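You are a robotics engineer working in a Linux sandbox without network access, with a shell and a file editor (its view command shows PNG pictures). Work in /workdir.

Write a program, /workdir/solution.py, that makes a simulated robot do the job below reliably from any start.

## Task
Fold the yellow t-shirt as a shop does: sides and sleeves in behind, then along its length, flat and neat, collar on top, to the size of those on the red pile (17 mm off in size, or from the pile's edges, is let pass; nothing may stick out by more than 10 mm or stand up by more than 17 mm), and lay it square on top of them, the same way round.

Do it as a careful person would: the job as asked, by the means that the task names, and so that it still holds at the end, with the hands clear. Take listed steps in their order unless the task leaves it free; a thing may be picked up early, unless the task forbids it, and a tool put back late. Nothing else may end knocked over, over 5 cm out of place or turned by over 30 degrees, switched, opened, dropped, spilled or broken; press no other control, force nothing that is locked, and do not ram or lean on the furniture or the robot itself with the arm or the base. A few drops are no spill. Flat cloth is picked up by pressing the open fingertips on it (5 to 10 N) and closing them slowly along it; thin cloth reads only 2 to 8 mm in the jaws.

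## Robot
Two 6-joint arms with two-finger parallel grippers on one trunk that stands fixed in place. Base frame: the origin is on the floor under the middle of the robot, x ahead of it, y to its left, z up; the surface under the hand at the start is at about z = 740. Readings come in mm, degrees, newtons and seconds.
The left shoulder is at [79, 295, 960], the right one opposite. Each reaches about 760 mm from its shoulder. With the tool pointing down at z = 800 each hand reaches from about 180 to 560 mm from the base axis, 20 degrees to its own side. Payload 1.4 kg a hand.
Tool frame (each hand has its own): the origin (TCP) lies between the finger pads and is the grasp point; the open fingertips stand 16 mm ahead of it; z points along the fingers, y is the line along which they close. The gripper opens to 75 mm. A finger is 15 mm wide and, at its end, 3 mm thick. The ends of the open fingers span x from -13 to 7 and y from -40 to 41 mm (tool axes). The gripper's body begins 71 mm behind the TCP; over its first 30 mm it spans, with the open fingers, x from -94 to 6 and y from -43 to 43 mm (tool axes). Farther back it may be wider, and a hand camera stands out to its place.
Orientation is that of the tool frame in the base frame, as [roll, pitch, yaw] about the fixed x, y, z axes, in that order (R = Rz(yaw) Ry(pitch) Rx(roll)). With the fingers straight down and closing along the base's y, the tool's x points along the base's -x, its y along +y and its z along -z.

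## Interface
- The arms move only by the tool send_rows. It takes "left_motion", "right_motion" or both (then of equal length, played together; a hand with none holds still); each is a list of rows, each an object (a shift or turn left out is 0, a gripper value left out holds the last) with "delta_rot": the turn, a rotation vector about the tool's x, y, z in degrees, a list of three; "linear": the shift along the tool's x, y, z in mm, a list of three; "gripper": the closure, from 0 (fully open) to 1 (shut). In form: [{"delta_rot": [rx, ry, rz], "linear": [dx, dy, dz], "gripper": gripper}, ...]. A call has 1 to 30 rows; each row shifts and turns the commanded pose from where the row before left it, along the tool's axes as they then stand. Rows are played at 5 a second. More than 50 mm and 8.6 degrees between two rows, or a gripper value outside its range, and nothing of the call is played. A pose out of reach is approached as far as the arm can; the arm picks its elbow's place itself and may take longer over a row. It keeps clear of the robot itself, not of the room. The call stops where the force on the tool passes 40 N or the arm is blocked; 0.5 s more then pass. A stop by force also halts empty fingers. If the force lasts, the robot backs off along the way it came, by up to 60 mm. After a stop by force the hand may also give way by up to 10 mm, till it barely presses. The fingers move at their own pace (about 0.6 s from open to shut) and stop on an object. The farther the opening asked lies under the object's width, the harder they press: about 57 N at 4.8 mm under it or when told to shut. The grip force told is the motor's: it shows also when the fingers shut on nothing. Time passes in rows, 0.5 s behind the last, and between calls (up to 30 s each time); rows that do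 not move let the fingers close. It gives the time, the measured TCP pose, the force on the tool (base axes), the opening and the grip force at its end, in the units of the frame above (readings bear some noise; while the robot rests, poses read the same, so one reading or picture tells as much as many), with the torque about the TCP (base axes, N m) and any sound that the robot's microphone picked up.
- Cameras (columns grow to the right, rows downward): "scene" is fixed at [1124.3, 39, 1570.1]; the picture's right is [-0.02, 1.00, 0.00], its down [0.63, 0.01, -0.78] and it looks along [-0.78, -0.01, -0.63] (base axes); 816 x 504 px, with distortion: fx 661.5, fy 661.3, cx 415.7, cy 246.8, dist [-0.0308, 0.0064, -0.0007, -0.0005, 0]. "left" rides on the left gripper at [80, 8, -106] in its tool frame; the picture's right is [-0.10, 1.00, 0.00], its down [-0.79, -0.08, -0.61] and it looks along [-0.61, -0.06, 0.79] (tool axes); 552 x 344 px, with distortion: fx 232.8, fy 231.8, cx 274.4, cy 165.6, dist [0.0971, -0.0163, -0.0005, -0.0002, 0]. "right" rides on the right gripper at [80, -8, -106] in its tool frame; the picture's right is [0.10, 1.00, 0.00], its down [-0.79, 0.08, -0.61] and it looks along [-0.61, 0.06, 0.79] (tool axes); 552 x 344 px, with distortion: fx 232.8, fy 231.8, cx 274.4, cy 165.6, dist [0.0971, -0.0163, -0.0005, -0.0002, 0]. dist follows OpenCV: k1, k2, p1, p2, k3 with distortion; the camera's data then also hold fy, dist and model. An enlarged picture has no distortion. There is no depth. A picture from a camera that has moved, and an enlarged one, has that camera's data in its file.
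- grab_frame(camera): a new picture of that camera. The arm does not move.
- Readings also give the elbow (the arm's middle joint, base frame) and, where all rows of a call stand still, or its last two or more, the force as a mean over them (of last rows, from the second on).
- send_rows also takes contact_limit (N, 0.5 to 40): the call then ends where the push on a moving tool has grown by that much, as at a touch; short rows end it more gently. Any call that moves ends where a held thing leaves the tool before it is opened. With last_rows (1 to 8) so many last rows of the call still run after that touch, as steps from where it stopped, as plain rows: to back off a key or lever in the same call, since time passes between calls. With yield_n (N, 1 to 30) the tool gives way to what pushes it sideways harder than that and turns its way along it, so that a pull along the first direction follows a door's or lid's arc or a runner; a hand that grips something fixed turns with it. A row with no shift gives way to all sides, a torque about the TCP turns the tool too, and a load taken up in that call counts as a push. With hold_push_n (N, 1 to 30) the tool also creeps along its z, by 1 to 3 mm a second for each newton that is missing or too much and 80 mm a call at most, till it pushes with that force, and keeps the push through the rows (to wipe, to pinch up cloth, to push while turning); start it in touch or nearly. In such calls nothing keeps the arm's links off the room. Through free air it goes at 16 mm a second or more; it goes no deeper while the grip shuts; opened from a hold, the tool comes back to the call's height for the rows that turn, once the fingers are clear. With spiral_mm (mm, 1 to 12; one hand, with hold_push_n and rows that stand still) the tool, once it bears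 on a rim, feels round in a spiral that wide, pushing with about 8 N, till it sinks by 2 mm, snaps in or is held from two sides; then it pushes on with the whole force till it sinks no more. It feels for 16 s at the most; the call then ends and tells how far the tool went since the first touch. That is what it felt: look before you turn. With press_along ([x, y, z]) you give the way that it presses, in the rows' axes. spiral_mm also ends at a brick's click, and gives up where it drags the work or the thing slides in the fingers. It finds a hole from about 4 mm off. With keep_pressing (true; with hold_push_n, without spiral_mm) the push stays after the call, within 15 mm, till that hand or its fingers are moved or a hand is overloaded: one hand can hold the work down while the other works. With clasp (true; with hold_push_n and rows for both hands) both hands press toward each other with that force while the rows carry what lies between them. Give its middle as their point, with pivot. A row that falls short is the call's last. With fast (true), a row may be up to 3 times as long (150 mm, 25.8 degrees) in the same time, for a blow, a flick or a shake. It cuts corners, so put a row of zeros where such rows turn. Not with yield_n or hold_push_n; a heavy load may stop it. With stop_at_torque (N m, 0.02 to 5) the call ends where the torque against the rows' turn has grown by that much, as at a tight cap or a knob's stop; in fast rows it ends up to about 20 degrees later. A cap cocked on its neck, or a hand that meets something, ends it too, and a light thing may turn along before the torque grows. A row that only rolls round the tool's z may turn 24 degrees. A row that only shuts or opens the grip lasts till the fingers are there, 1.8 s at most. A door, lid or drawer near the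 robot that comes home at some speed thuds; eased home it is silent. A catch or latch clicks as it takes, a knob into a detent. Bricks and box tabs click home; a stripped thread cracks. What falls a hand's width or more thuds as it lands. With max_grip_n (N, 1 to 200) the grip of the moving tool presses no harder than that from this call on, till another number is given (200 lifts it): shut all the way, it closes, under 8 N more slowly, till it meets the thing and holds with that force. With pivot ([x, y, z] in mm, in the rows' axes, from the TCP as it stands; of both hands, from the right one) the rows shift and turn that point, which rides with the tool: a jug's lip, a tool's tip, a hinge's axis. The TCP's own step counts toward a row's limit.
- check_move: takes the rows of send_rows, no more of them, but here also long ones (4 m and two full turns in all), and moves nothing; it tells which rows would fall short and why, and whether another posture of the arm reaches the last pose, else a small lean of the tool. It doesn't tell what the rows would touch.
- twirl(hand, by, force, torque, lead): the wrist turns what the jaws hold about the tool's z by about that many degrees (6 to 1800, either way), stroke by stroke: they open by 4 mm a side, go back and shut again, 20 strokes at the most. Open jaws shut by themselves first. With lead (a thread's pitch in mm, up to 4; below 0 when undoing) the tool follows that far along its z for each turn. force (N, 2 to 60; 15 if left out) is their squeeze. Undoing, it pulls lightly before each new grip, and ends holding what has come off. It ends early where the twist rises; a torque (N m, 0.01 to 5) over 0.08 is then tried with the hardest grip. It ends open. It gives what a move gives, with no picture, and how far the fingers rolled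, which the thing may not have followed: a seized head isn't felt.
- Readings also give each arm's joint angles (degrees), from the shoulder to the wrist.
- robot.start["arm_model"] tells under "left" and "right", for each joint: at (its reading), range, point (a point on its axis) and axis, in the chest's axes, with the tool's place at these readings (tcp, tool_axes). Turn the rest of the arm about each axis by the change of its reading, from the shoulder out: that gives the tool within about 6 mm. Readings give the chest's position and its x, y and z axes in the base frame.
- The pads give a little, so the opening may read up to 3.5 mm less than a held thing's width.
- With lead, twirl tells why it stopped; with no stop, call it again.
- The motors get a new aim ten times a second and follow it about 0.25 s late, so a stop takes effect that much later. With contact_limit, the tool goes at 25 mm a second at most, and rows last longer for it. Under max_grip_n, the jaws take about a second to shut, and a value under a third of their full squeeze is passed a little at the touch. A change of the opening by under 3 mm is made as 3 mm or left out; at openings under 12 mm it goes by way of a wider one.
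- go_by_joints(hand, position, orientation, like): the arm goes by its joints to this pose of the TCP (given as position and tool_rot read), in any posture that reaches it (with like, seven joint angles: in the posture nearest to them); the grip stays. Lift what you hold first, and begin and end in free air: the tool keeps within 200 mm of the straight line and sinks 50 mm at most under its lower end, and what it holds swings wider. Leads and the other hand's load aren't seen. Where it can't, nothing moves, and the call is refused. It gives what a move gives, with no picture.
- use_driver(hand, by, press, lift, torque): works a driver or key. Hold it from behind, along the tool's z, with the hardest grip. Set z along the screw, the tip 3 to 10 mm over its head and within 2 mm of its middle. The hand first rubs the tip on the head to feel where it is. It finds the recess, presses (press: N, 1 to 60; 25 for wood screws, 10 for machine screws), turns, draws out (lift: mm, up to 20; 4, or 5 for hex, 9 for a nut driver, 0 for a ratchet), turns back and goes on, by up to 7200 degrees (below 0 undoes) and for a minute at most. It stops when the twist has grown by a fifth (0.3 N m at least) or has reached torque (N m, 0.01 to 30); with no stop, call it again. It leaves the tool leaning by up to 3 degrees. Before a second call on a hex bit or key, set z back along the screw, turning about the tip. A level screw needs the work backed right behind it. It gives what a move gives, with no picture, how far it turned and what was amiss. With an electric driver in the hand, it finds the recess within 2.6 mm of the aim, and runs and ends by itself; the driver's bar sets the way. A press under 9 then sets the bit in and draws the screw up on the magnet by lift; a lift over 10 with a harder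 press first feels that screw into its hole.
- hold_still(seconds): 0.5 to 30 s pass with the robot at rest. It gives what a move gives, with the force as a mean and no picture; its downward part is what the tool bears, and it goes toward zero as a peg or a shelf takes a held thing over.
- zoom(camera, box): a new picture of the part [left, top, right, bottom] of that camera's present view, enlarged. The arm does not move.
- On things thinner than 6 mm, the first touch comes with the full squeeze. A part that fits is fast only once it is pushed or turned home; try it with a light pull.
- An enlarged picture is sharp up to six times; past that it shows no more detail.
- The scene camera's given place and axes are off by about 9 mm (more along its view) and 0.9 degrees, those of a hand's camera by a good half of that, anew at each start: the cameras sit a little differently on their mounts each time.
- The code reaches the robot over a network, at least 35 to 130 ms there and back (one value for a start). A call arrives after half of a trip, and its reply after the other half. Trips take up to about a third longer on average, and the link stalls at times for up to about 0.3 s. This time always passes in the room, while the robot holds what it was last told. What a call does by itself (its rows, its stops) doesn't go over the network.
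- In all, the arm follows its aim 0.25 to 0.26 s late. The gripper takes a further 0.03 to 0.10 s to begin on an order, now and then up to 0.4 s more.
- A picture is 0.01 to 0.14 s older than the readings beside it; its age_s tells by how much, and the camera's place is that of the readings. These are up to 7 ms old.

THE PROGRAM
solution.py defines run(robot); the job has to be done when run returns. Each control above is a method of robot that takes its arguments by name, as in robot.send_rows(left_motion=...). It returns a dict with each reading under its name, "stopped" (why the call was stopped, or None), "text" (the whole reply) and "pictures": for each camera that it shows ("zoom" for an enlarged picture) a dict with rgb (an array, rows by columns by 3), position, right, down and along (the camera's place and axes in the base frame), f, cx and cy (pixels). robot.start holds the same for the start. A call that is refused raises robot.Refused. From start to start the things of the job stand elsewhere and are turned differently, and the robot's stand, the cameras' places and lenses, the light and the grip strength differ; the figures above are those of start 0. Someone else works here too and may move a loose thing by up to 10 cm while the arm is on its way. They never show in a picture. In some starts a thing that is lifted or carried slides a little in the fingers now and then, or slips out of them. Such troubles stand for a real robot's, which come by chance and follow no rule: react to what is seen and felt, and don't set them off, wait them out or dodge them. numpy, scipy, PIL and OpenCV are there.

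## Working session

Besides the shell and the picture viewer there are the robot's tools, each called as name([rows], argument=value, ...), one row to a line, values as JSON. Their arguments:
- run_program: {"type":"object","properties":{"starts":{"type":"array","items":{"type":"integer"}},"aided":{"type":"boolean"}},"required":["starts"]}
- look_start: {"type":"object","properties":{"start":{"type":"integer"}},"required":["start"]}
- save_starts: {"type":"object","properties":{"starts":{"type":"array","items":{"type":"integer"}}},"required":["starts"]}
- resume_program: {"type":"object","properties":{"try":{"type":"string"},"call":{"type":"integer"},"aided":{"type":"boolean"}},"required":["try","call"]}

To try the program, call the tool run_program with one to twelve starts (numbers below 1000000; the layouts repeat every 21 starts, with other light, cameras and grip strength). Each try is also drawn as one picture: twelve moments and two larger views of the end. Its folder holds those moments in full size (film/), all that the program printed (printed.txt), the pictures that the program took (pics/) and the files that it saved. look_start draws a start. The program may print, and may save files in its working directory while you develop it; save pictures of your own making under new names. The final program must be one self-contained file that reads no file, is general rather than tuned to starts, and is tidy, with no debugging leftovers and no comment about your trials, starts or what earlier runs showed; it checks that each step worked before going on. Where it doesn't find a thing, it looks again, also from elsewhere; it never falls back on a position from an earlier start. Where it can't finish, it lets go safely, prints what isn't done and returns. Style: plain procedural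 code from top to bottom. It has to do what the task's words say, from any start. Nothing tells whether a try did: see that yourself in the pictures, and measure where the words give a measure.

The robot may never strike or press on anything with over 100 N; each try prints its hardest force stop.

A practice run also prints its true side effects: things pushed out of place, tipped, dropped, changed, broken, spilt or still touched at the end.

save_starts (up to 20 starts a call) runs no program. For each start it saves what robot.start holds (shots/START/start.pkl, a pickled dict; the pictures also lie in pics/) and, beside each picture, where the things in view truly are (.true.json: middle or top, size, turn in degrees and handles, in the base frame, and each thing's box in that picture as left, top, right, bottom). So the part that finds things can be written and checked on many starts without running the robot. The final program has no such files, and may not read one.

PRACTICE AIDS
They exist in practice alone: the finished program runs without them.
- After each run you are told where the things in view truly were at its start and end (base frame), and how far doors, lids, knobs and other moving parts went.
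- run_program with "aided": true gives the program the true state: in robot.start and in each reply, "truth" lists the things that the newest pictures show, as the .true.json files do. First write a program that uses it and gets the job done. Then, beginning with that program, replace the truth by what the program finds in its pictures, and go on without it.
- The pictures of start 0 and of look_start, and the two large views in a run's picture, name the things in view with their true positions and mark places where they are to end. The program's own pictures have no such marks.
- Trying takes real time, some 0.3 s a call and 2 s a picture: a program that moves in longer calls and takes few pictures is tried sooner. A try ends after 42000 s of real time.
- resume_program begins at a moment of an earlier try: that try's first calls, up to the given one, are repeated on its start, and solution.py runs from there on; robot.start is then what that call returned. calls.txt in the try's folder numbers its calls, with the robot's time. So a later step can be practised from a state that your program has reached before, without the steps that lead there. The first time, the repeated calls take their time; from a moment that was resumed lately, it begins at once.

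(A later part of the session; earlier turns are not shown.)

View /workdir/view/a.png

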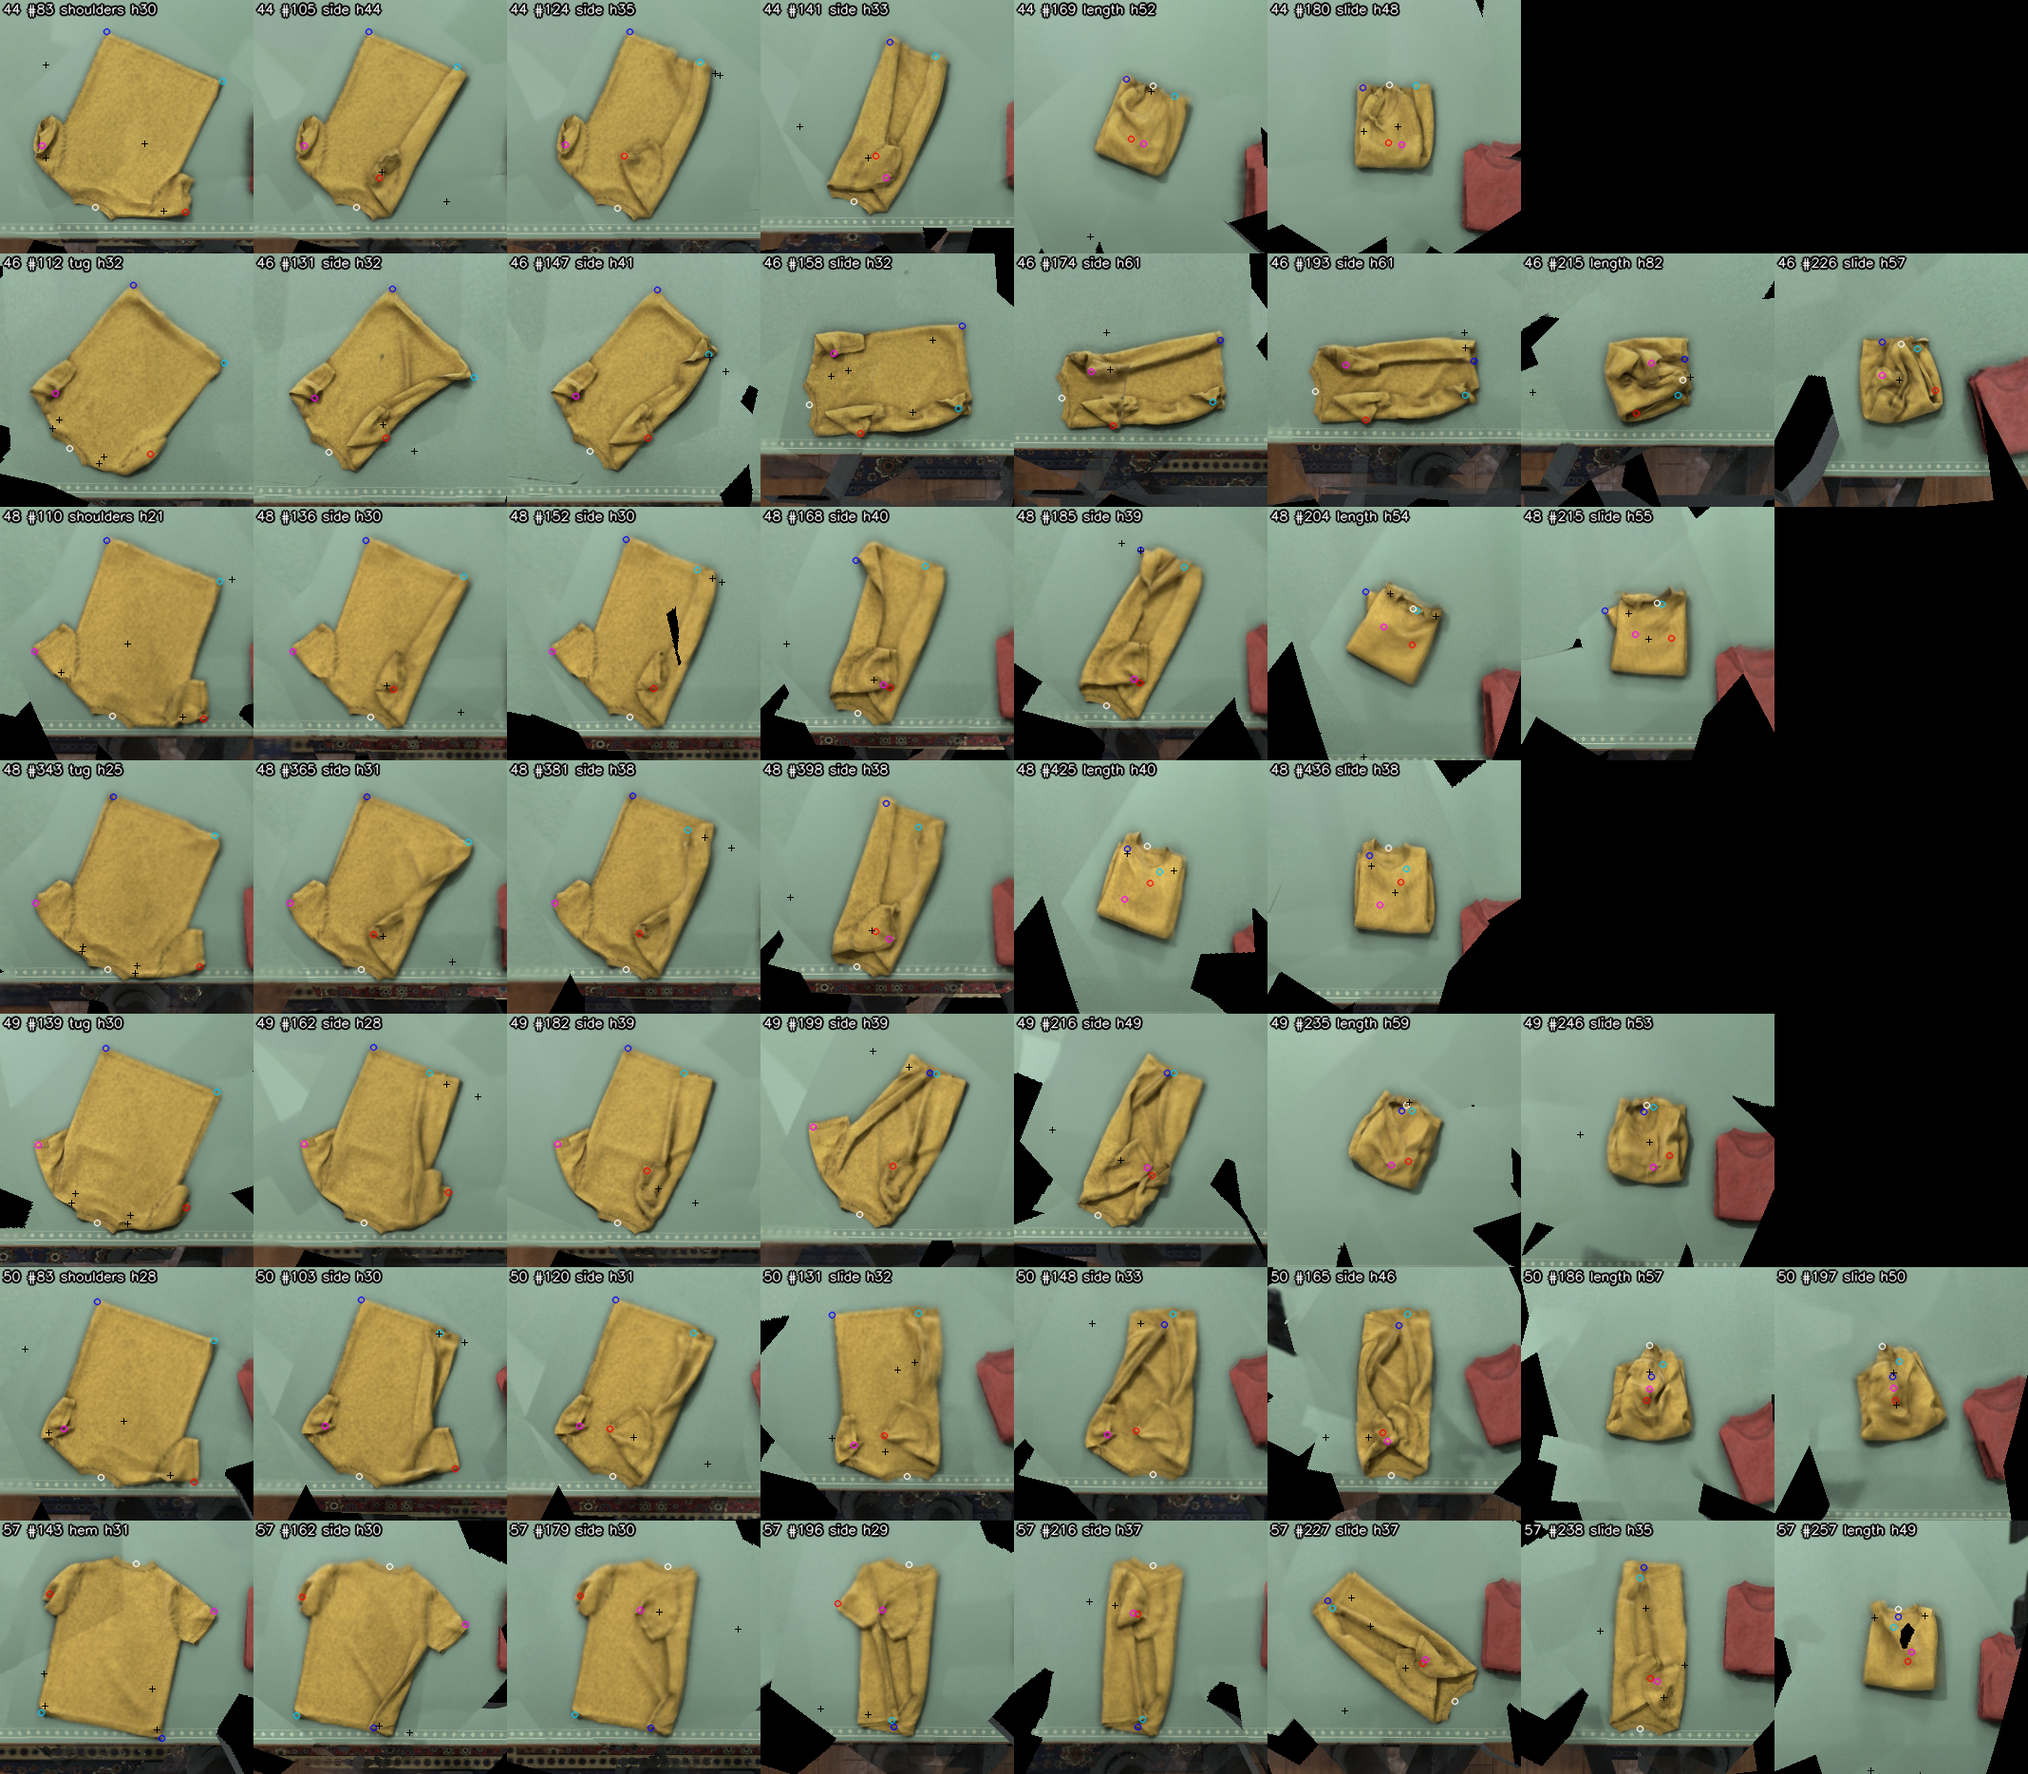

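```bash
cd /workdir/dev; cat > widths.py <<'E'
import glob,re,sys
for d in sorted(glob.glob(f'/workdir/runs/{sys.argv[1]}_start*'),key=lambda d:int(d.split('start')[-1])):
    out=[];last=''
    for l in open(d+'/printed.txt'):
        if l.startswith('MOVE'): last=l.split()[1][:2]+('' if 'left' in l and 'right' in l else '1')
        if l.startswith('PAT'): last='pat'
        if l.startswith('PILE'): p=re.findall(r'-?\d+\.\d*',l)[3:5]; out.append(f'P{float(p[0]):.0f}x{float(p[1]):.0f}')
        if l.startswith('FOLDED'): v=[float(x) for x in re.findall(r'-?\d+\.\d*',l)]; out.append(f'{last}:{v[3]:.0f}x{v[4]:.0f}+{v[5]:.0f}')
        if l.startswith('HEIGHTS'): out.append('h'+l.split()[8]+'/'+l.split()[-1])
        if l.startswith(('SPOILT','DONE')): out.append(l[:4]+'\n    ')
    print(d.split('start')[-1],*out)
E
python3 widths.py 031; python3 widths.py 030; ./py show3.py 031 53 59 61 76 cols=8
```

```text
37 P226x182
44 P226x184 si1:426x172+11 P226x185 le1:211x191+2 sl1:220x194+3 to1:222x196+9 nu1:222x195+7 h40.0/47.0 pat:223x202+4 h34.0/45.0 pat:224x199+7 h34.0/44.0 SPOI
    
46 P226x185 si1:418x191+8 P226x186 le1:211x204+9 sl1:215x200+8 to1:228x212+8 nu1:235x213+6 nu1:234x212+7 nu1:236x214+7 nu1:238x220+13 SPOI
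    
48 P224x187 si1:425x178+5 P224x186 le:206x188+12 sl1:211x192+12 to1:223x203+24 nu1:230x214+17 h34.0/36.0 pat:230x216+15 h32.0/36.0 SPOI
     si1:426x180+9 P224x185 le:233x197+4 sl1:235x199+4
49 P232x185 si1:424x181+12 P230x186 le1:213x195+5 sl1:218x195+5 to1:224x206+7 nu1:218x206+8 nu1:219x203+6 h44.0/44.0 pat:228x207+9 h30.0/34.0 SPOI
    
50 P222x186 si1:425x179+5 P223x186 le1:241x190+17 sl1:239x191+18 to1:239x191+16 to1:228x204+12 nu1:228x202+12 h46.0/49.0 pat:231x206+10 h40.0/39.0 pat:232x205+11 h34.0/38.0 SPOI
    
53 P225x190 si1:433x177+11 sl:418x192+8 sl:425x186+10 sl:416x190+8 P224x189 le:233x195+10 sl1:234x198+9 to1:227x219+7 nu1:228x213+12 h46.0/44.0 pat:228x213+17 h46.0/44.0 pat:227x213+17 nu1:228x212+18 h42.0/42.0 pat:241x213+18 h66.0/42.0 SPOI
    
56 P224x181
57 P222x185 si1:433x172+7 sl:428x178+7 sl:430x178+6 P223x183 le:220x180+2 to1:219x189+4 nu1:223x188+4 h46.0/45.0 pat:223x195+4 h32.0/33.0 DONE
    
59 P228x185 si:435x180+10 P227x184 le1:208x185+11 sl1:208x187+10 to1:213x191+13 nu1:220x198+12 nu1:221x202+10 nu1:217x207+11 h62.0/62.0 pat:224x208+12 nu1:219x207+15 h46.0/54.0
61 P225x186 SPOI
     SPOI
     SPOI
    
76 P220x185 si1:432x181+3 sl:430x180+6 sl:424x173+14 le:214x181+10 SPOI
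    
23 P226x183 si:428x176+8 sl:425x179+7 le:430x180+9 P224x184 le:225x185+4 to1:223x189+9 nu1:225x192+5 h40.0/43.0 pat:224x193+5 h32.0/38.0 DONE
    
24 P225x183 si:430x176+5 sl:430x177+4 P227x181 le:233x186+19 sl1:232x182+21 to1:229x186+13 nu1:228x181+18 nu1:230x189+8 nu1:234x190+8 h42.0/43.0 pat:235x189+10 h36.0/33.0 pat:237x189+9 h30.0/33.0 DONE
    
25 P225x187 SPOI
     si:430x180+3 sl:432x182+4 le:432x183+4 P224x185 le:217x182+5 sl1:211x181+7 to1:210x179+6 to1:210x183+6 h42.0/51.0 pat:213x188+4 nu1:213x186+12 nu1:217x188+17 h42.0/44.0 pat:213x188+13 h32.0/44.0 SPOI
     si:435x172+7 sl:436x173+5 P220x187 le:229x177+2 sl1:227x179+2 to1:221x186+5 nu1:214x191+11 nu1:211x199+15 nu1:212x198+15 h40.0/42.0 pat:216x201+14 nu1:214x208+14 h44.0/45.0 pat:218x209+13 nu1:224x210+14 h36.0/34.0 SPOI
    
27 P219x182 si:427x179+4 sl:432x176+6 P221x185 le:229x181+7 to1:223x188+6 nu1:224x186+5 h38.0/42.0 pat:226x188+6 h32.0/33.0 DONE
    
28 P233x185 si:432x176+16 sl:430x173+14 le:431x178+14 P226x185 le:229x185+4 sl1:229x182+6 to1:237x192+16 nu1:240x196+14 nu1:243x193+16 h34.0/40.0 pat:244x192+14 h30.0/34.0 SPOI
     si:427x182+4 sl:430x179+5 le:429x180+9 P224x185 le:230x184+3 sl1:230x182+2 to1:223x189+6 nu1:224x191+8 h36.0/41.0 pat:226x193+8 h30.0/35.0 DONE
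    
31 P220x188 si:433x186+9 sl:436x187+3 P221x188 le:219x203+6 to1:218x210+4 nu1:218x210+8 nu1:222x211+12 h28.0/43.0 SPOI
     SPOI
     si:427x184+13 sl:430x186+9 P222x187 le:224x195+2 to1:219x198+3 nu1:223x201+4 h36.0/40.0 pat:222x204+3 nu1:224x206+4 h42.0/34.0 pat:226x207+4 h30.0/34.0 SPOI
    
35 P225x184
42 P224x188 si:426x181+7 sl:420x188+9 P218x192 le:243x193+5 sl1:246x190+7 to1:246x201+4 nu1:238x212+6 nu1:240x210+6 nu1:240x208+6 h38.0/36.0 pat:243x207+7 nu1:242x211+8 h36.0/32.0 pat:238x207+8 h28.0/33.0 SPOI
     si:433x186+12 sl:434x178+13 P225x200 le:206x191+3 sl1:207x191+4 to1:219x205+5 h42.0/41.0 pat:219x204+4 h40.0/37.0 pat:219x206+6 h36.0/35.0 DONE
    
43 P228x185 si:432x187+4 sl:433x182+8 P229x185 le:230x193+2 sl1:230x196+4 to1:223x200+5 nu1:222x197+2 h38.0/36.0 pat:227x199+5 nu1:227x197+5 h32.0/39.0 DONE
    
47 P222x189 si:432x187+4 sl:428x187+3 P224x193 le:226x184+5 sl1:228x188+5 to1:227x197+4 nu1:224x198+4 nu1:228x195+4 nu1:230x195+4 h60.0/40.0 pat:231x194+4 h32.0/34.0 DONE
    
54 P225x189 si:422x185+7 sl:406x187+11 P224x191 le:232x218+6 sl1:230x216+10 to1:222x245+6 SPOI
     si:430x188+5 sl:435x185+5 P221x191 le:226x196+2 to1:220x197+8 nu1:219x204+3 nu1:217x205+4 h36.0/40.0 pat:213x210+5 h70.0/32.0 pat:219x208+4 h32.0/32.0 SPOI
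    
55 P275x178 SPOI
     si:418x168+7 sl:413x176+7 sl:412x177+11 sl:414x177+12 P290x168 le:280x186+11 sl1:280x191+7 to1:249x219+12 SPOI
     SPOI
     si:426x166+4 sl:417x168+8 sl:410x164+11 P281x168 le:276x199+21 SPOI
    
```

View /workdir/view/a.png

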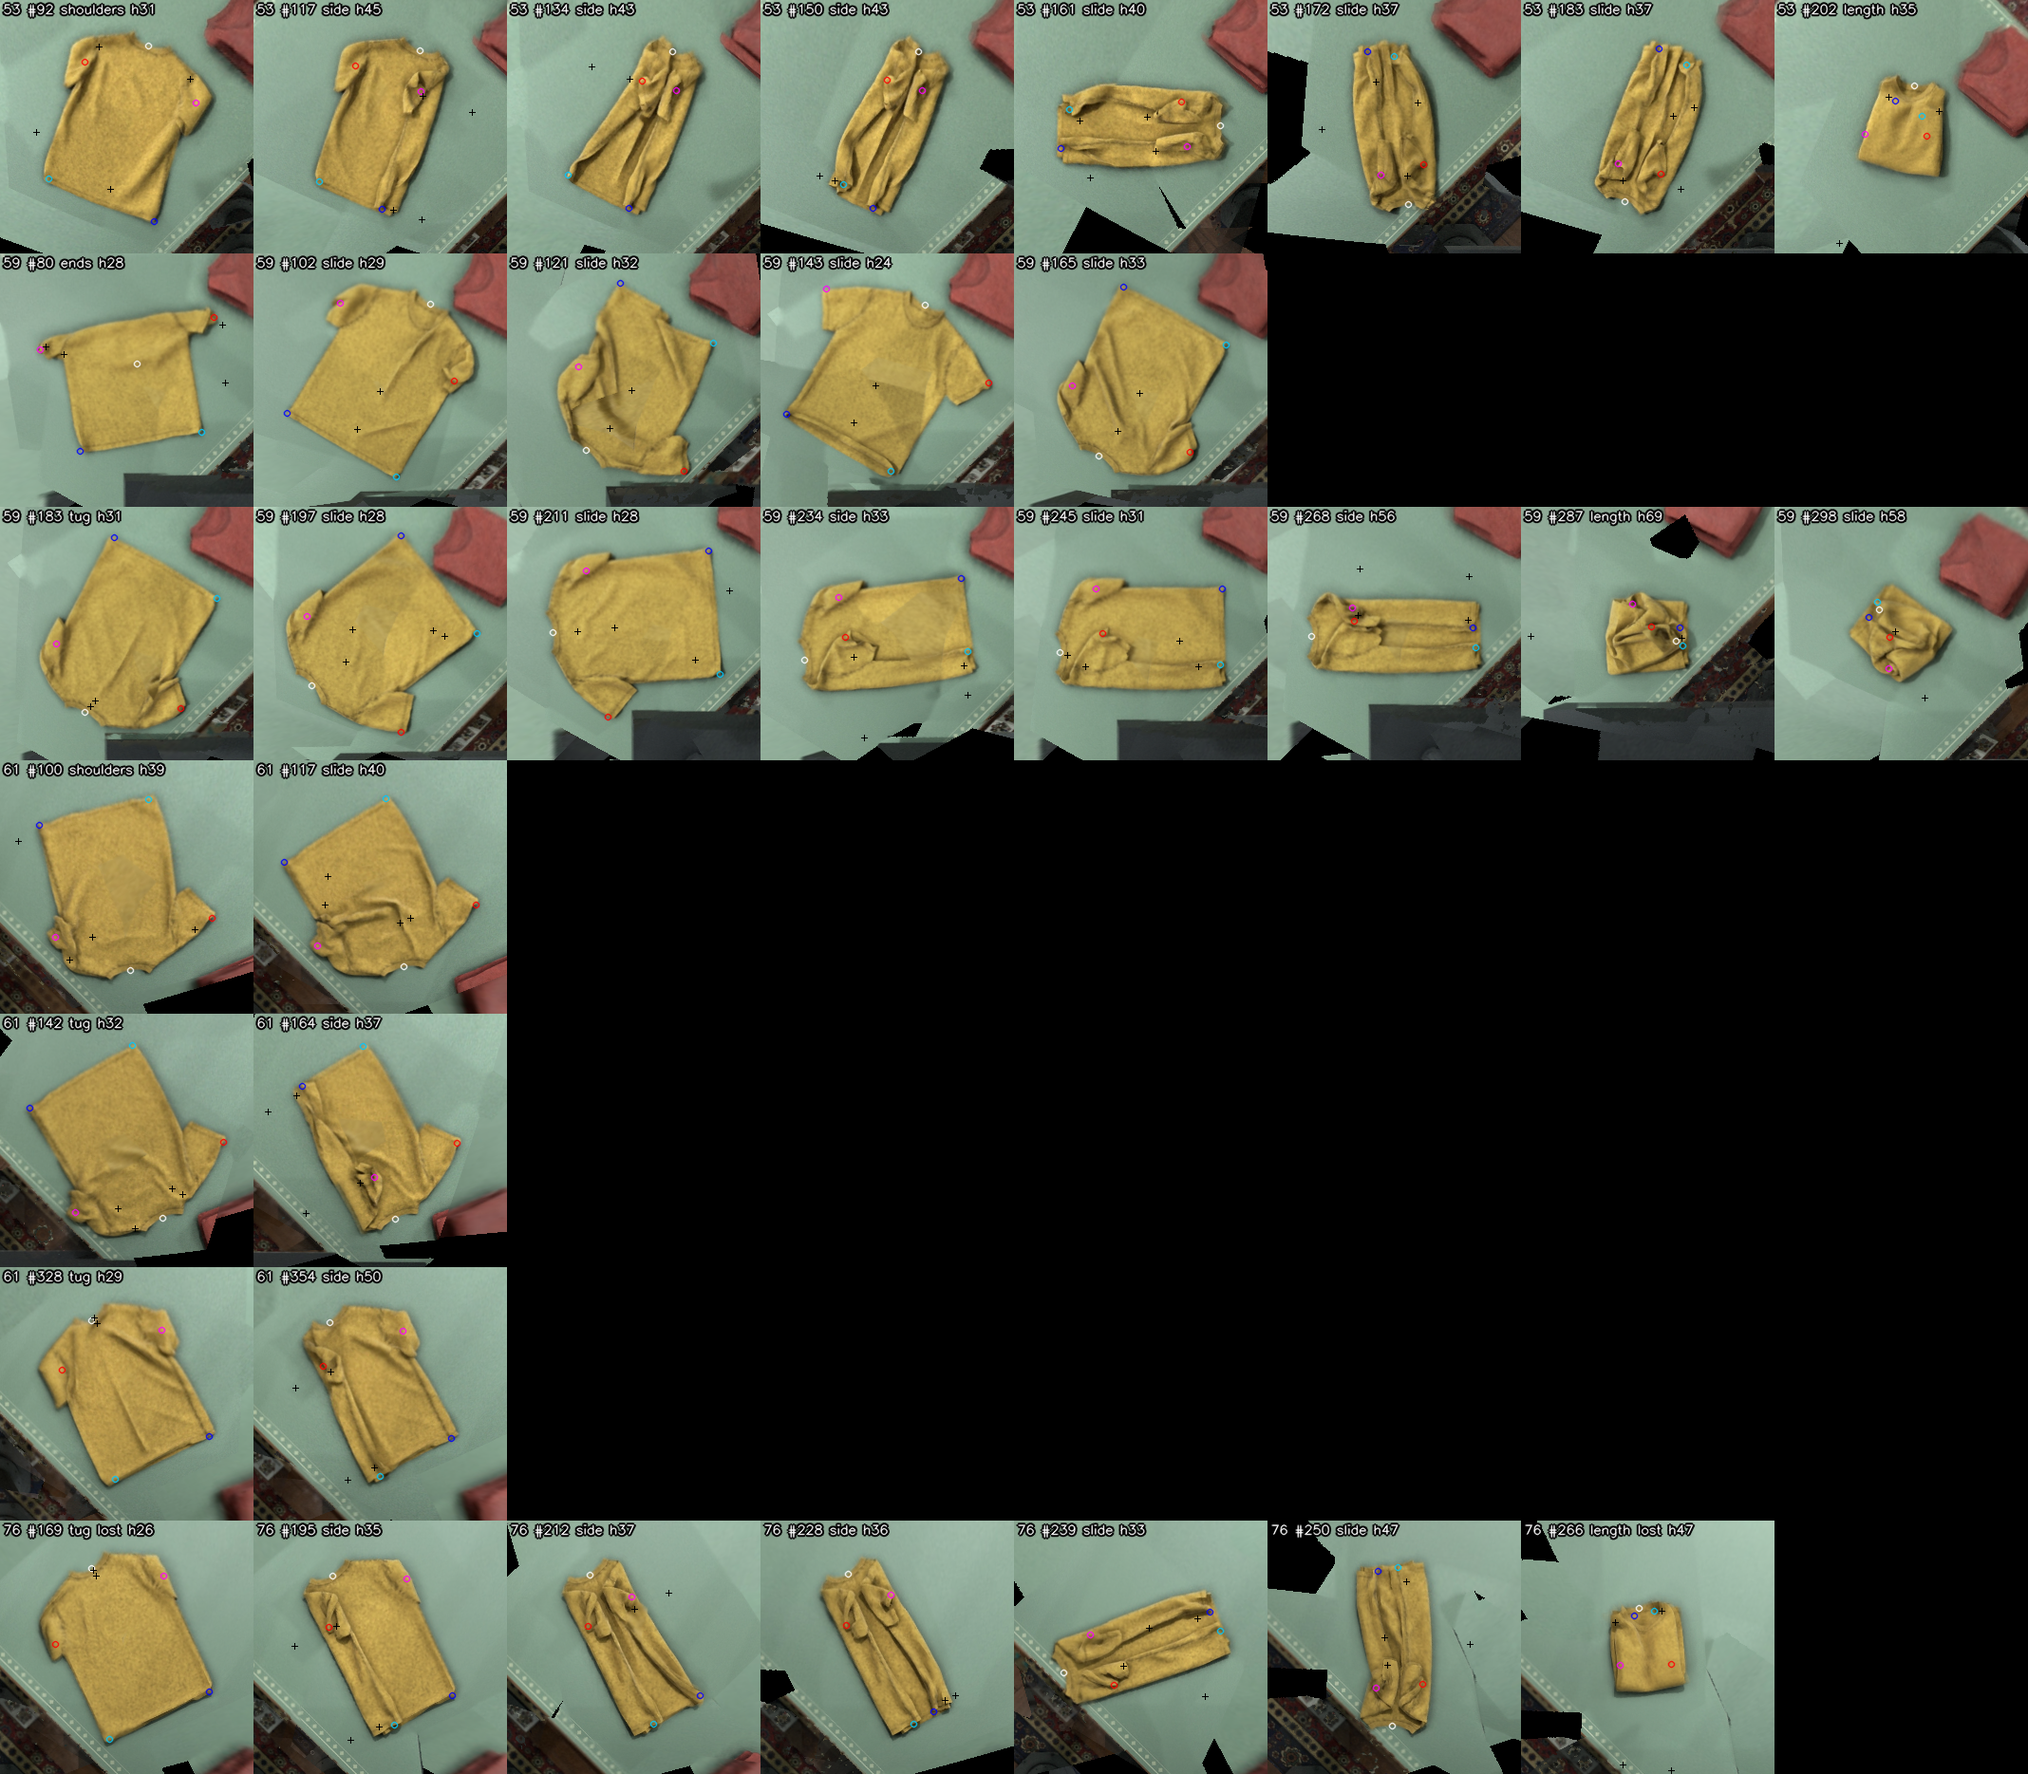

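```bash
cd /workdir/dev; ls; wc parts/*; cat parts/p0_head.py
```

```text
__pycache__
both.sh
build.py
cal0.py
cal1.py
cal2.py
collars.pkl
collars2.pkl
dbg.py
e30.py
e31.py
e32.py
e33.py
e34.py
ed1.py
ed2.py
ed3.py
ends.pkl
ex.py
ex2.py
hooks.py
kin.py
layouts.pkl
lib.py
mk16.py
mkset.py
mock.py
mot0.py
neckR.pkl
parts
parts_A
parts_A2
parts_B
parts_C
parts_old1
parts_old2
parts_old3
parts_old4
parts_old5
peeks.py
py
rec.py
set016.pkl
setA.pkl
sets.py
sheet.py
show.py
show2.py
show3.py
show4.py
show5.py
show6.py
show7.py
show8.py
slides.pkl
summ.py
t_carry.py
t_cg.py
t_close.py
t_col.py
t_cuff.py
t_drag.py
t_face.py
t_face2.py
t_face3.py
t_face4.py
t_face5.py
t_feas.py
t_fric.py
t_gap.py
t_h2.py
t_hard.py
t_height.py
t_held.py
t_hull.py
t_lay.py
t_lay2.py
t_lay3.py
t_lay4.py
t_layouts.py
t_map.py
t_match.py
t_neck.py
t_neck2.py
t_new.py
t_next.py
t_off.py
t_pile.py
t_pile2.py
t_pile3.py
t_pile4.py
t_pile5.py
t_pile6.py
t_plan.py
t_pose.py
t_rec.py
t_rep.py
t_scene.py
t_set.py
t_sh.py
t_slide.py
t_slide2.py
t_tip.py
t_tow.py
t_tow2.py
t_track.py
t_tug.py
t_tug2.py
t_verd.py
t_ws.py
t_x10.py
t_x3.py
t_x4.py
t_x5.py
t_x6.py
t_x9.py
v.py
vis0.py
widths.py
x1.py
x2.py
x3.py
x4.py
x5.py
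x6.py
x7.py
x8.py
   110    434   3130 parts/p0_head.py
   215   1459  11139 parts/p1_arm.py
   398   2587  20995 parts/p2_sight.py
   234   1699  13190 parts/p2z_shape.py
   465   3359  25518 parts/p3_hands.py
   324   2595  19069 parts/p4_spread.py
   255   1924  13965 parts/p5_fold.py
   189   1574  11491 parts/p6_pile.py
    27    118   1019 parts/p7_run.py
  2217  15749 119516 total
"""Spread a crumpled yellow t-shirt, fold it as a shop does and lay it on the red pile.

Lengths are in mm and angles in degrees; places are in the robot's base frame.
"""
import itertools
from types import SimpleNamespace

import cv2
import numpy as np
from scipy import ndimage
from scipy.optimize import least_squares, minimize
from scipy.spatial import cKDTree
from scipy.spatial.transform import Rotation

HANDS = ("left", "right")
SIDE = {"left": 1, "right": -1}
OTHER = {"left": "right", "right": "left"}
TABLE_HEIGHT = 740.0
PATIENCE = 2600.0                                        # seconds, after which no more is tried


class GiveUp(Exception):
    """A step could not be done; the text says which."""


class Spoilt(GiveUp):
    """The shirt doesn't lie as it should, and has to be spread out afresh."""


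# ---------------------------------------------------------------- geometry

def turn(axis, degrees):
    """Rotation matrices about x, y or z (axis 0, 1 or 2)."""
    a = np.radians(np.asarray(degrees, float))
    i, j = (axis + 1) % 3, (axis + 2) % 3
    m = np.zeros(a.shape + (3, 3))
    m[..., axis, axis] = 1
    m[..., i, i] = m[..., j, j] = np.cos(a)
    m[..., j, i] = np.sin(a)
    m[..., i, j] = -np.sin(a)
    return m


def twist(vector):
    return Rotation.from_rotvec(vector, degrees=True).as_matrix()


def length(v):
    return np.linalg.norm(v, axis=-1)


def unit(v):
    return v / np.maximum(length(v), 1e-9)[..., None]


def bearing(v):
    return np.degrees(np.arctan2(v[..., 1], v[..., 0]))


def heading(degrees):
    a = np.radians(degrees)
    return np.stack([np.cos(a), np.sin(a)], -1)


def wrap(degrees, period=360):
    return (degrees + period / 2) % period - period / 2


def at_height(xy, z):
    xy = np.asarray(xy, float)
    return np.stack(np.broadcast_arrays(xy[..., 0], xy[..., 1], z), -1)


def to_table(pose, points):
    """Points given in a flat frame (x, y, turn), as places on the table."""
    return np.asarray(points, float) @ turn(2, pose[2])[:2, :2].T + pose[:2]


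def from_table(pose, points):
    return (np.asarray(points, float) - pose[:2]) @ turn(2, pose[2])[:2, :2]


def placed(poses, points):
    """Points given in each of many flat frames, as places on the table."""
    points = np.asarray(points, float)
    along = heading(poses[:, None, 2])
    return poses[:, None, :2] + along * points[:, :1] + along[..., ::-1] * [-1, 1] * points[:, 1:]


def moved(poses, x, y=0.0, degrees=0.0):
    """One or many flat frames, shifted along their own axes and then turned."""
    along = heading(poses[..., 2])
    return at_height(poses[..., :2] + x * along + y * along[..., ::-1] * [-1, 1], poses[..., 2] + degrees)


def mirrored(point):
    return np.array([point, point], float) * [[1, 1], [1, -1]]


def corners_of(size):
    return np.asarray(size) / 2 * [[1, 1], [-1, 1], [-1, -1], [1, -1]]


def between(a, b, count):
    """So many even steps from a, left out, to b."""
    return np.linspace(a, b, max(int(np.ceil(count)), 1) + 1)[1:]


def disk(radius):
    return cv2.getStructuringElement(cv2.MORPH_ELLIPSE, (2 * radius + 1, 2 * radius + 1))
```

```bash
cd /workdir/dev; cat parts/p5_fold.py
```

```text
# ---------------------------------------------------------------- folding

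SIDE_GRIPS = np.array([[-140.0, 190], [-420, 145]])       # about where a sleeve and the hem are pinched
SIDE_SLACK = np.array([48.0, 32])                        # so much of the flap goes into its bend, there
COLLAR_GRIPS = mirrored([SHIRT_LENGTH / 2 - 17, 64])     # from the middle of the strip
NECK_GRIP = np.array([[SHIRT_LENGTH / 2 - 27, 0]])
FIRST = 0
SPREADING = 7.0                                          # by so much the folded shirt widens as it settles
ONE_HANDED = 6.0                                         # the handicap of a fold by one hand


def arc(start, end, level, last_height):
    """A flat arc that turns a flap over without pulling at the cloth that lies."""
    share = np.linspace(0, 1, 9)
    heights = last_height * share + (10 + 0.3 * length(end - start)) * np.sin(np.pi * share)
    return at_height(start + (end - start) * (1 - np.cos(np.pi * share[:, None])) / 2, level + heights)


def plan_pull(bot, pose, grips, ends, last_height, combs):
    """The move that pinches at one or two grips and turns the cloth over to these ends, all in the frame of a pose.

    Each of `combs` tells how far the opened fingers go on and up, to lay the flap's edge flat.
    """
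    starts, ends = to_table(pose, grips), to_table(pose, ends)
    way = unit((ends - starts).mean(0))
    tracks = [arc(start, end, bot.table_z, last_height) for start, end in zip(starts, ends)]
    move = easiest(plan_move(bot, dict(zip(hands, tracks)), dict.fromkeys(hands, bearing(way)), np.zeros(len(tracks[0])), (30, 25),
                             {hand: np.r_[on * way, up] for hand, (on, up) in zip(hands, combs)}) for hands in (HANDS, HANDS[::-1]))
    move.follows = np.eye(2) - 2 * np.outer(way, way)
    return move


def pull_cost(bot, poses, grips, ends):
    """Roughly how hard that move is at each of many poses."""
    way = unit(np.mean(ends - grips, 0))
    costs = []
    for hands in (HANDS, HANDS[::-1]):
        places = dict(zip(hands, np.moveaxis(placed(poses, ends + 20 * way), 1, 0)))
        costs.append(pinching_cost(bot, hands, poses, grips, bearing(way))
                     + ease(pair_room(bot, places), *(laying_room(bot, hand, places[hand]) for hand in places)))
    return np.min(costs, 0)


def side_cost(bot, poses, side, part=slice(None)):
    ends = SIDE_GRIPS * [1, -1] + np.outer(bot.pile.size[1] + SIDE_SLACK - 15, [0, 1])
    return pull_cost(bot, poses, SIDE_GRIPS[part] * [1, side], ends[part] * [1, side])


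def one_handed_side_cost(bot, poses, side):
    return side_cost(bot, poses, side, [0]) + side_cost(bot, poses, side, [1])


def collar_grips(strip, pose, inset):
    """Places just inside the strip's end beside the two corners of its collar, in its frame; so little of the end is left free to curl."""
    rim = from_table(pose, strip.outline)
    corners = np.array([rim[np.argmax(rim[:, 0] + 0.15 * side * rim[:, 1] - 1000 * (side * rim[:, 1] < 10))] for side in (1, -1)])
    corners[:, 1] = corners[:, 1].mean() + np.maximum(np.ptp(corners[:, 1]) / 2, 69) * np.array([1, -1])
    return grips_near(strip, pose, corners - [inset, 0], inset)


def collar_ends(bot, grips, strip_length):
    """Where grips at the shoulders of the strip, given from its middle, go when it is folded along its length."""
    return grips * [-1, 1] + [strip_length - 2 * (bot.pile.size[0] - 3), 0]


def pack_after(bot, strips):
    """The poses of the pack that strips with their middles at these poses give."""
    return moved(strips, SHIRT_LENGTH / 2 - 1.5 * bot.pile.size[0] - 5, 0, 180)


def pack_price(bot, packs):
    """What it adds to the work that the pack lies at these poses; it can be slid, and turned a little, at a price."""
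    aside = from_table(bot.pile.pose, packs[:, :2])[:, 1]
    sliding = 1.5 + np.abs(wrap(packs[:, 2] - bot.pile.pose[2])) / 45 + np.clip(210 - np.abs(aside), 0, 90) / 30
    return ease(lying_room(bot, placed(packs, np.vstack([corners_of(bot.pile.size), [0, 0]])))) + np.minimum(0.4 * tow_cost(bot, packs), sliding)


def length_cost(bot, strips, grips=COLLAR_GRIPS):
    """Roughly how hard it is to fold strips at these poses along their length and to bring the pack to the pile."""
    return pull_cost(bot, strips, grips, collar_ends(bot, grips, SHIRT_LENGTH)) + pack_price(bot, pack_after(bot, strips))


def strip_price(bot, poses):
    """What it adds to the work that the shirt lies at these poses when its sides are in; it can be slid, at a price."""
    return np.minimum(0.3 * length_cost(bot, moved(poses, -SHIRT_LENGTH / 2)), 2 + np.abs(wrap(poses[:, 2] - bot.pile.pose[2] - 180)) / 120)


def folding_cost(bot, poses):
    """How hard it is to fold a shirt that lies flat at these poses: by two hands, or where it lies by one."""
    sides = [side_cost(bot, poses, side) for side in (1, -1)]
    alone = sum(one_handed_side_cost(bot, poses, side) for side in (1, -1)) + length_cost(bot, moved(poses, -SHIRT_LENGTH / 2), NECK_GRIP)
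    return np.minimum(np.minimum(*sides) + 0.6 * np.minimum(np.maximum(*sides), 4) + strip_price(bot, poses), ONE_HANDED + 0.5 * alone)


def through_neck(shirt, pose):
    """The pose of a flat shirt, turned about the middle of the hem so that its axis runs through the middle of the neck."""
    neck = from_table(pose, find_neck(shirt)[1][:2])
    swing = np.degrees(neck[1] / SHIRT_LENGTH) if length(neck) < 28 else 0
    return moved(moved(pose, -SHIRT_LENGTH, 0, swing), SHIRT_LENGTH)


def folded_edge(bot, shirt, pose, side):
    """The straight edge on one side of a shirt, as the pose of its point beside the collar."""
    x, y = from_table(pose, shirt.outline).T
    on_edge = (side * y > 20) & (x > 25 - SHIRT_LENGTH) & (x < -45)
    if on_edge.sum() > 40:
        slope, offset = np.polyfit(x[on_edge], y[on_edge], 1)
        dev_say("edge", side, "at collar %.0f hem %.0f" % (side * offset, side * (offset - 430 * slope)), "rough %.1f" % np.abs(y[on_edge] - slope * x[on_edge] - offset).max())  #DEV
        if np.std(y[on_edge] - slope * x[on_edge]) < 8 and abs(slope) < 0.1 and abs(side * (offset - 100 * slope) - (bot.pile.size[1] - SPREADING) / 2) < 25:
            return moved(pose, 0, offset, np.degrees(np.arctan(slope)))
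    raise Spoilt("a side is not folded in straight")


def edge_beyond(bot, views, line, side, stretch=(-SHIRT_LENGTH, 0)):
    """By some views, how far a stretch of an edge that faces to one side lies beyond a line: its course at the hem and at the collar."""
    grid = np.moveaxis(np.mgrid[max(stretch[0], 15 - SHIRT_LENGTH):min(stretch[1], -40):8, -45:75], 0, -1)
    places = at_height(to_table(line, grid * [1, side]), bot.table_z + 7).astype(np.float32)
    points = []
    for view in views:
        bare, yellow, _ = np.moveaxis(seen_at(bot, view, view.masks, places) > 127, -1, 0)
        points.append(grid[:, :-14][yellow[:, :-14] & ~yellow[:, 1:-13] & bare[:, 6:-8] & bare[:, 14:]])
    x, y = np.vstack(points).T
    dev_edge(bot, side, x, y)  #DEV
    if len(x) < 8:
        return None
    return least_squares(lambda ends: np.r_[(np.interp(x, [-SHIRT_LENGTH, 0], ends) - y) / 5, np.diff(ends) / 15],
                         [np.median(y)] * 2, loss="cauchy").x


def onto_line(bot, marks, line, side, other_edge):
    """The shifts of the hands, still holding a side's flap, that roll its fold onto a line; one hand minds only the part beside it."""
    views = [snap(bot, hand) for hand in marks]
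    along = from_table(line, np.array(list(marks.values()))[:, :2])[:, 0]
    beyond = edge_beyond(bot, views, line, side, (along.min() - 90, along.max() + 90))
    if beyond is None:
        return {hand: mark - tip_now(bot, hand) - np.r_[12 * side * heading(line[2] + 90), 0] for hand, mark in marks.items()}
    opposite = None if other_edge is None else edge_beyond(bot, views, other_edge, -side)
    dev_say("   beyond", beyond, "opposite", opposite)  #DEV
    beyond = beyond + (0 if opposite is None else np.clip(opposite.mean(), -20, 20))
    pulls = np.clip(2 * np.interp(along, [-SHIRT_LENGTH, 0], beyond), -20, 40)
    return {hand: np.r_[-side * pull * heading(line[2] + 90), 0] for hand, pull in zip(marks, pulls)}


def find_unfolded(bot, pose, folded_side):
    """Look at a shirt that should lie flat near a pose, but for one folded side (0 for none)."""
    shirt = find_shirt(bot, to_table(pose, SHIRT_CORNERS), 5)
    pose = flat_pose(bot, shirt, pose, RIM_Y * folded_side < 55, 13)
    if pose is None:
        raise Spoilt("the shirt no longer lies flat")
    return shirt, pose


def find_strip(bot, pose):
    """Look at the shirt, which should lie near a pose with both sides in; gives it with the pose of its middle and its size."""
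    wanted = np.array([SHIRT_LENGTH, bot.pile.size[1] - SPREADING])
    strip = find_shirt(bot, to_table(pose, corners_of(wanted + 40)), 7)
    pose, size = measure_folded(strip, pose[2])
    dev_folded(bot, strip, pose, size)  #DEV
    if (np.abs(size - wanted) > [45, 22]).any():
        raise Spoilt("the sides are not folded in to the pile's width")
    return strip, pose, size


def side_way(bot, grips, ends, opening, trim, outlook):
    """The two functions that try_move takes, for turning a side over at these grips; `outlook` prices what comes after it."""
    def plan_at(pose):
        move = plan_pull(bot, pose, grips, ends, 22, [(25, 8 if x > -300 else -3) for x, _ in grips])
        move.kind, move.opening, move.trim = "side", opening, trim
        return move

    return lambda poses: pull_cost(bot, poses, grips, ends) + outlook(poses), plan_at


def side_grips(shirt, pose, side, line, misses):
    """Where to pinch a side's sleeve and hem, and where these go when it is folded on a line; in the shirt's frame."""
    grips = grips_near(shirt, pose, np.array([sleeve_tip(shirt, pose, side), HEM_CORNER * [1, side]]), 13 + 3 * misses)
    x, y = from_table(line, to_table(pose, grips)).T
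    return grips, from_table(pose, to_table(line, np.c_[x, side * np.minimum(SIDE_SLACK, 0.6 * side * y) - y]))


def fold_rest(bot, pose, side, line, trim, part):
    """Turn over the hem's corner of a side whose sleeve is in, unless it has come along."""
    for misses in range(3):
        grips, ends = side_grips(find_shirt(bot, to_table(pose, SHIRT_CORNERS), 5), pose, side, line, misses)
        dev_say("rest", grips, ends)  #DEV
        if side * (grips - ends)[part, 1] < 8:
            return
        move = side_way(bot, grips[[part]], ends[[part]], 26 + 5 * misses, trim, None)[1](pose)
        if move.strain < 5 * EASY and carry_out(bot, move):
            return
    raise Spoilt("a side is not folded in")


def fold_side(bot, shirt, pose, side, folded_side):
    """Fold one side in with its sleeve, by both hands at once or else bit by bit; gives the pose at which the shirt then lies."""
    def next_by_both(poses):
        return strip_price(bot, poses) if folded_side else 0.4 * np.minimum(side_cost(bot, poses, -side), 4)

    def next_by_one(poses):
        later = length_cost(bot, moved(poses, -SHIRT_LENGTH / 2), NECK_GRIP) + (0 if folded_side else one_handed_side_cost(bot, poses, -side))
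        return side_cost(bot, poses, side, [1 - FIRST]) + np.minimum(0.3 * later, 5)

    def trim(bot, marks):
        return onto_line(bot, marks, line, side, other_edge)

    misses, width = 0, bot.pile.size[1] - SPREADING
    for _ in range(8):
        other_edge = folded_edge(bot, shirt, pose, folded_side) if folded_side else None
        line = moved(other_edge, 0, side * width, side * 0.7) if folded_side else moved(through_neck(shirt, pose), 0, side * width / 2)
        grips, ends = side_grips(shirt, pose, side, line, misses)
        dev_line(line, side)  #DEV
        move, pose = try_move(bot, shirt, pose, (4 * misses, *side_way(bot, grips, ends, 26 + 5 * misses, trim, next_by_both)),
                              (ONE_HANDED, *side_way(bot, grips[[FIRST]], ends[[FIRST]], 26 + 5 * misses, trim, next_by_one)))
        if move:
            if len(move.paths) == 1:
                fold_rest(bot, pose, side, line, trim, 1 - FIRST)
            return pose
        misses += move is False
        shirt, pose = find_unfolded(bot, pose, folded_side)
    raise Spoilt("a side is not folded in")


def length_way(bot, grips, strip_length, opening):
    """The two functions that try_move takes, for folding the strip along its length by these grips."""
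    def plan_at(pose):
        move = plan_pull(bot, pose, grips, collar_ends(bot, grips, strip_length), 28, [(28, -6)] * 2)
        move.kind, move.opening, move.trim = "length", opening, onto_marks
        move.strain += 0.5 * pack_price(bot, pack_after(bot, pose[None]))[0]
        return move

    return lambda poses: length_cost(bot, poses, grips), plan_at


def fold_length(bot, pose):
    """Fold the collar end of the long strip, whose middle is near this pose, over its hem; gives the pose of the pack."""
    misses = 0
    for _ in range(8):
        strip, pose, size = find_strip(bot, pose)
        corners = collar_grips(strip, pose, 10 + 4 * misses)
        neck = grips_near(strip, pose, corners.mean(0)[None], 10 + 4 * misses)
        move, pose = try_move(bot, strip, pose, (4 * misses, *length_way(bot, corners, size[0], 32 + 4 * misses)),
                              (2 * ONE_HANDED, *length_way(bot, neck, size[0], 32 + 4 * misses)))
        if move:
            return pack_after(bot, pose)
        misses += move is False
    raise Spoilt("the shirt is not folded along its length")


def fold(bot, shirt, pose):
    """Fold a shirt that lies flat and face down; gives the pose of the pack, which has the collar on top."""
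    first = min((1, -1), key=lambda side: side_cost(bot, pose[None], side)[0])
    pose = fold_side(bot, shirt, pose, first, 0)
    shirt, pose = find_unfolded(bot, pose, first)
    pose = fold_side(bot, shirt, pose, -first, first)
    return fold_length(bot, moved(pose, -SHIRT_LENGTH / 2))
```

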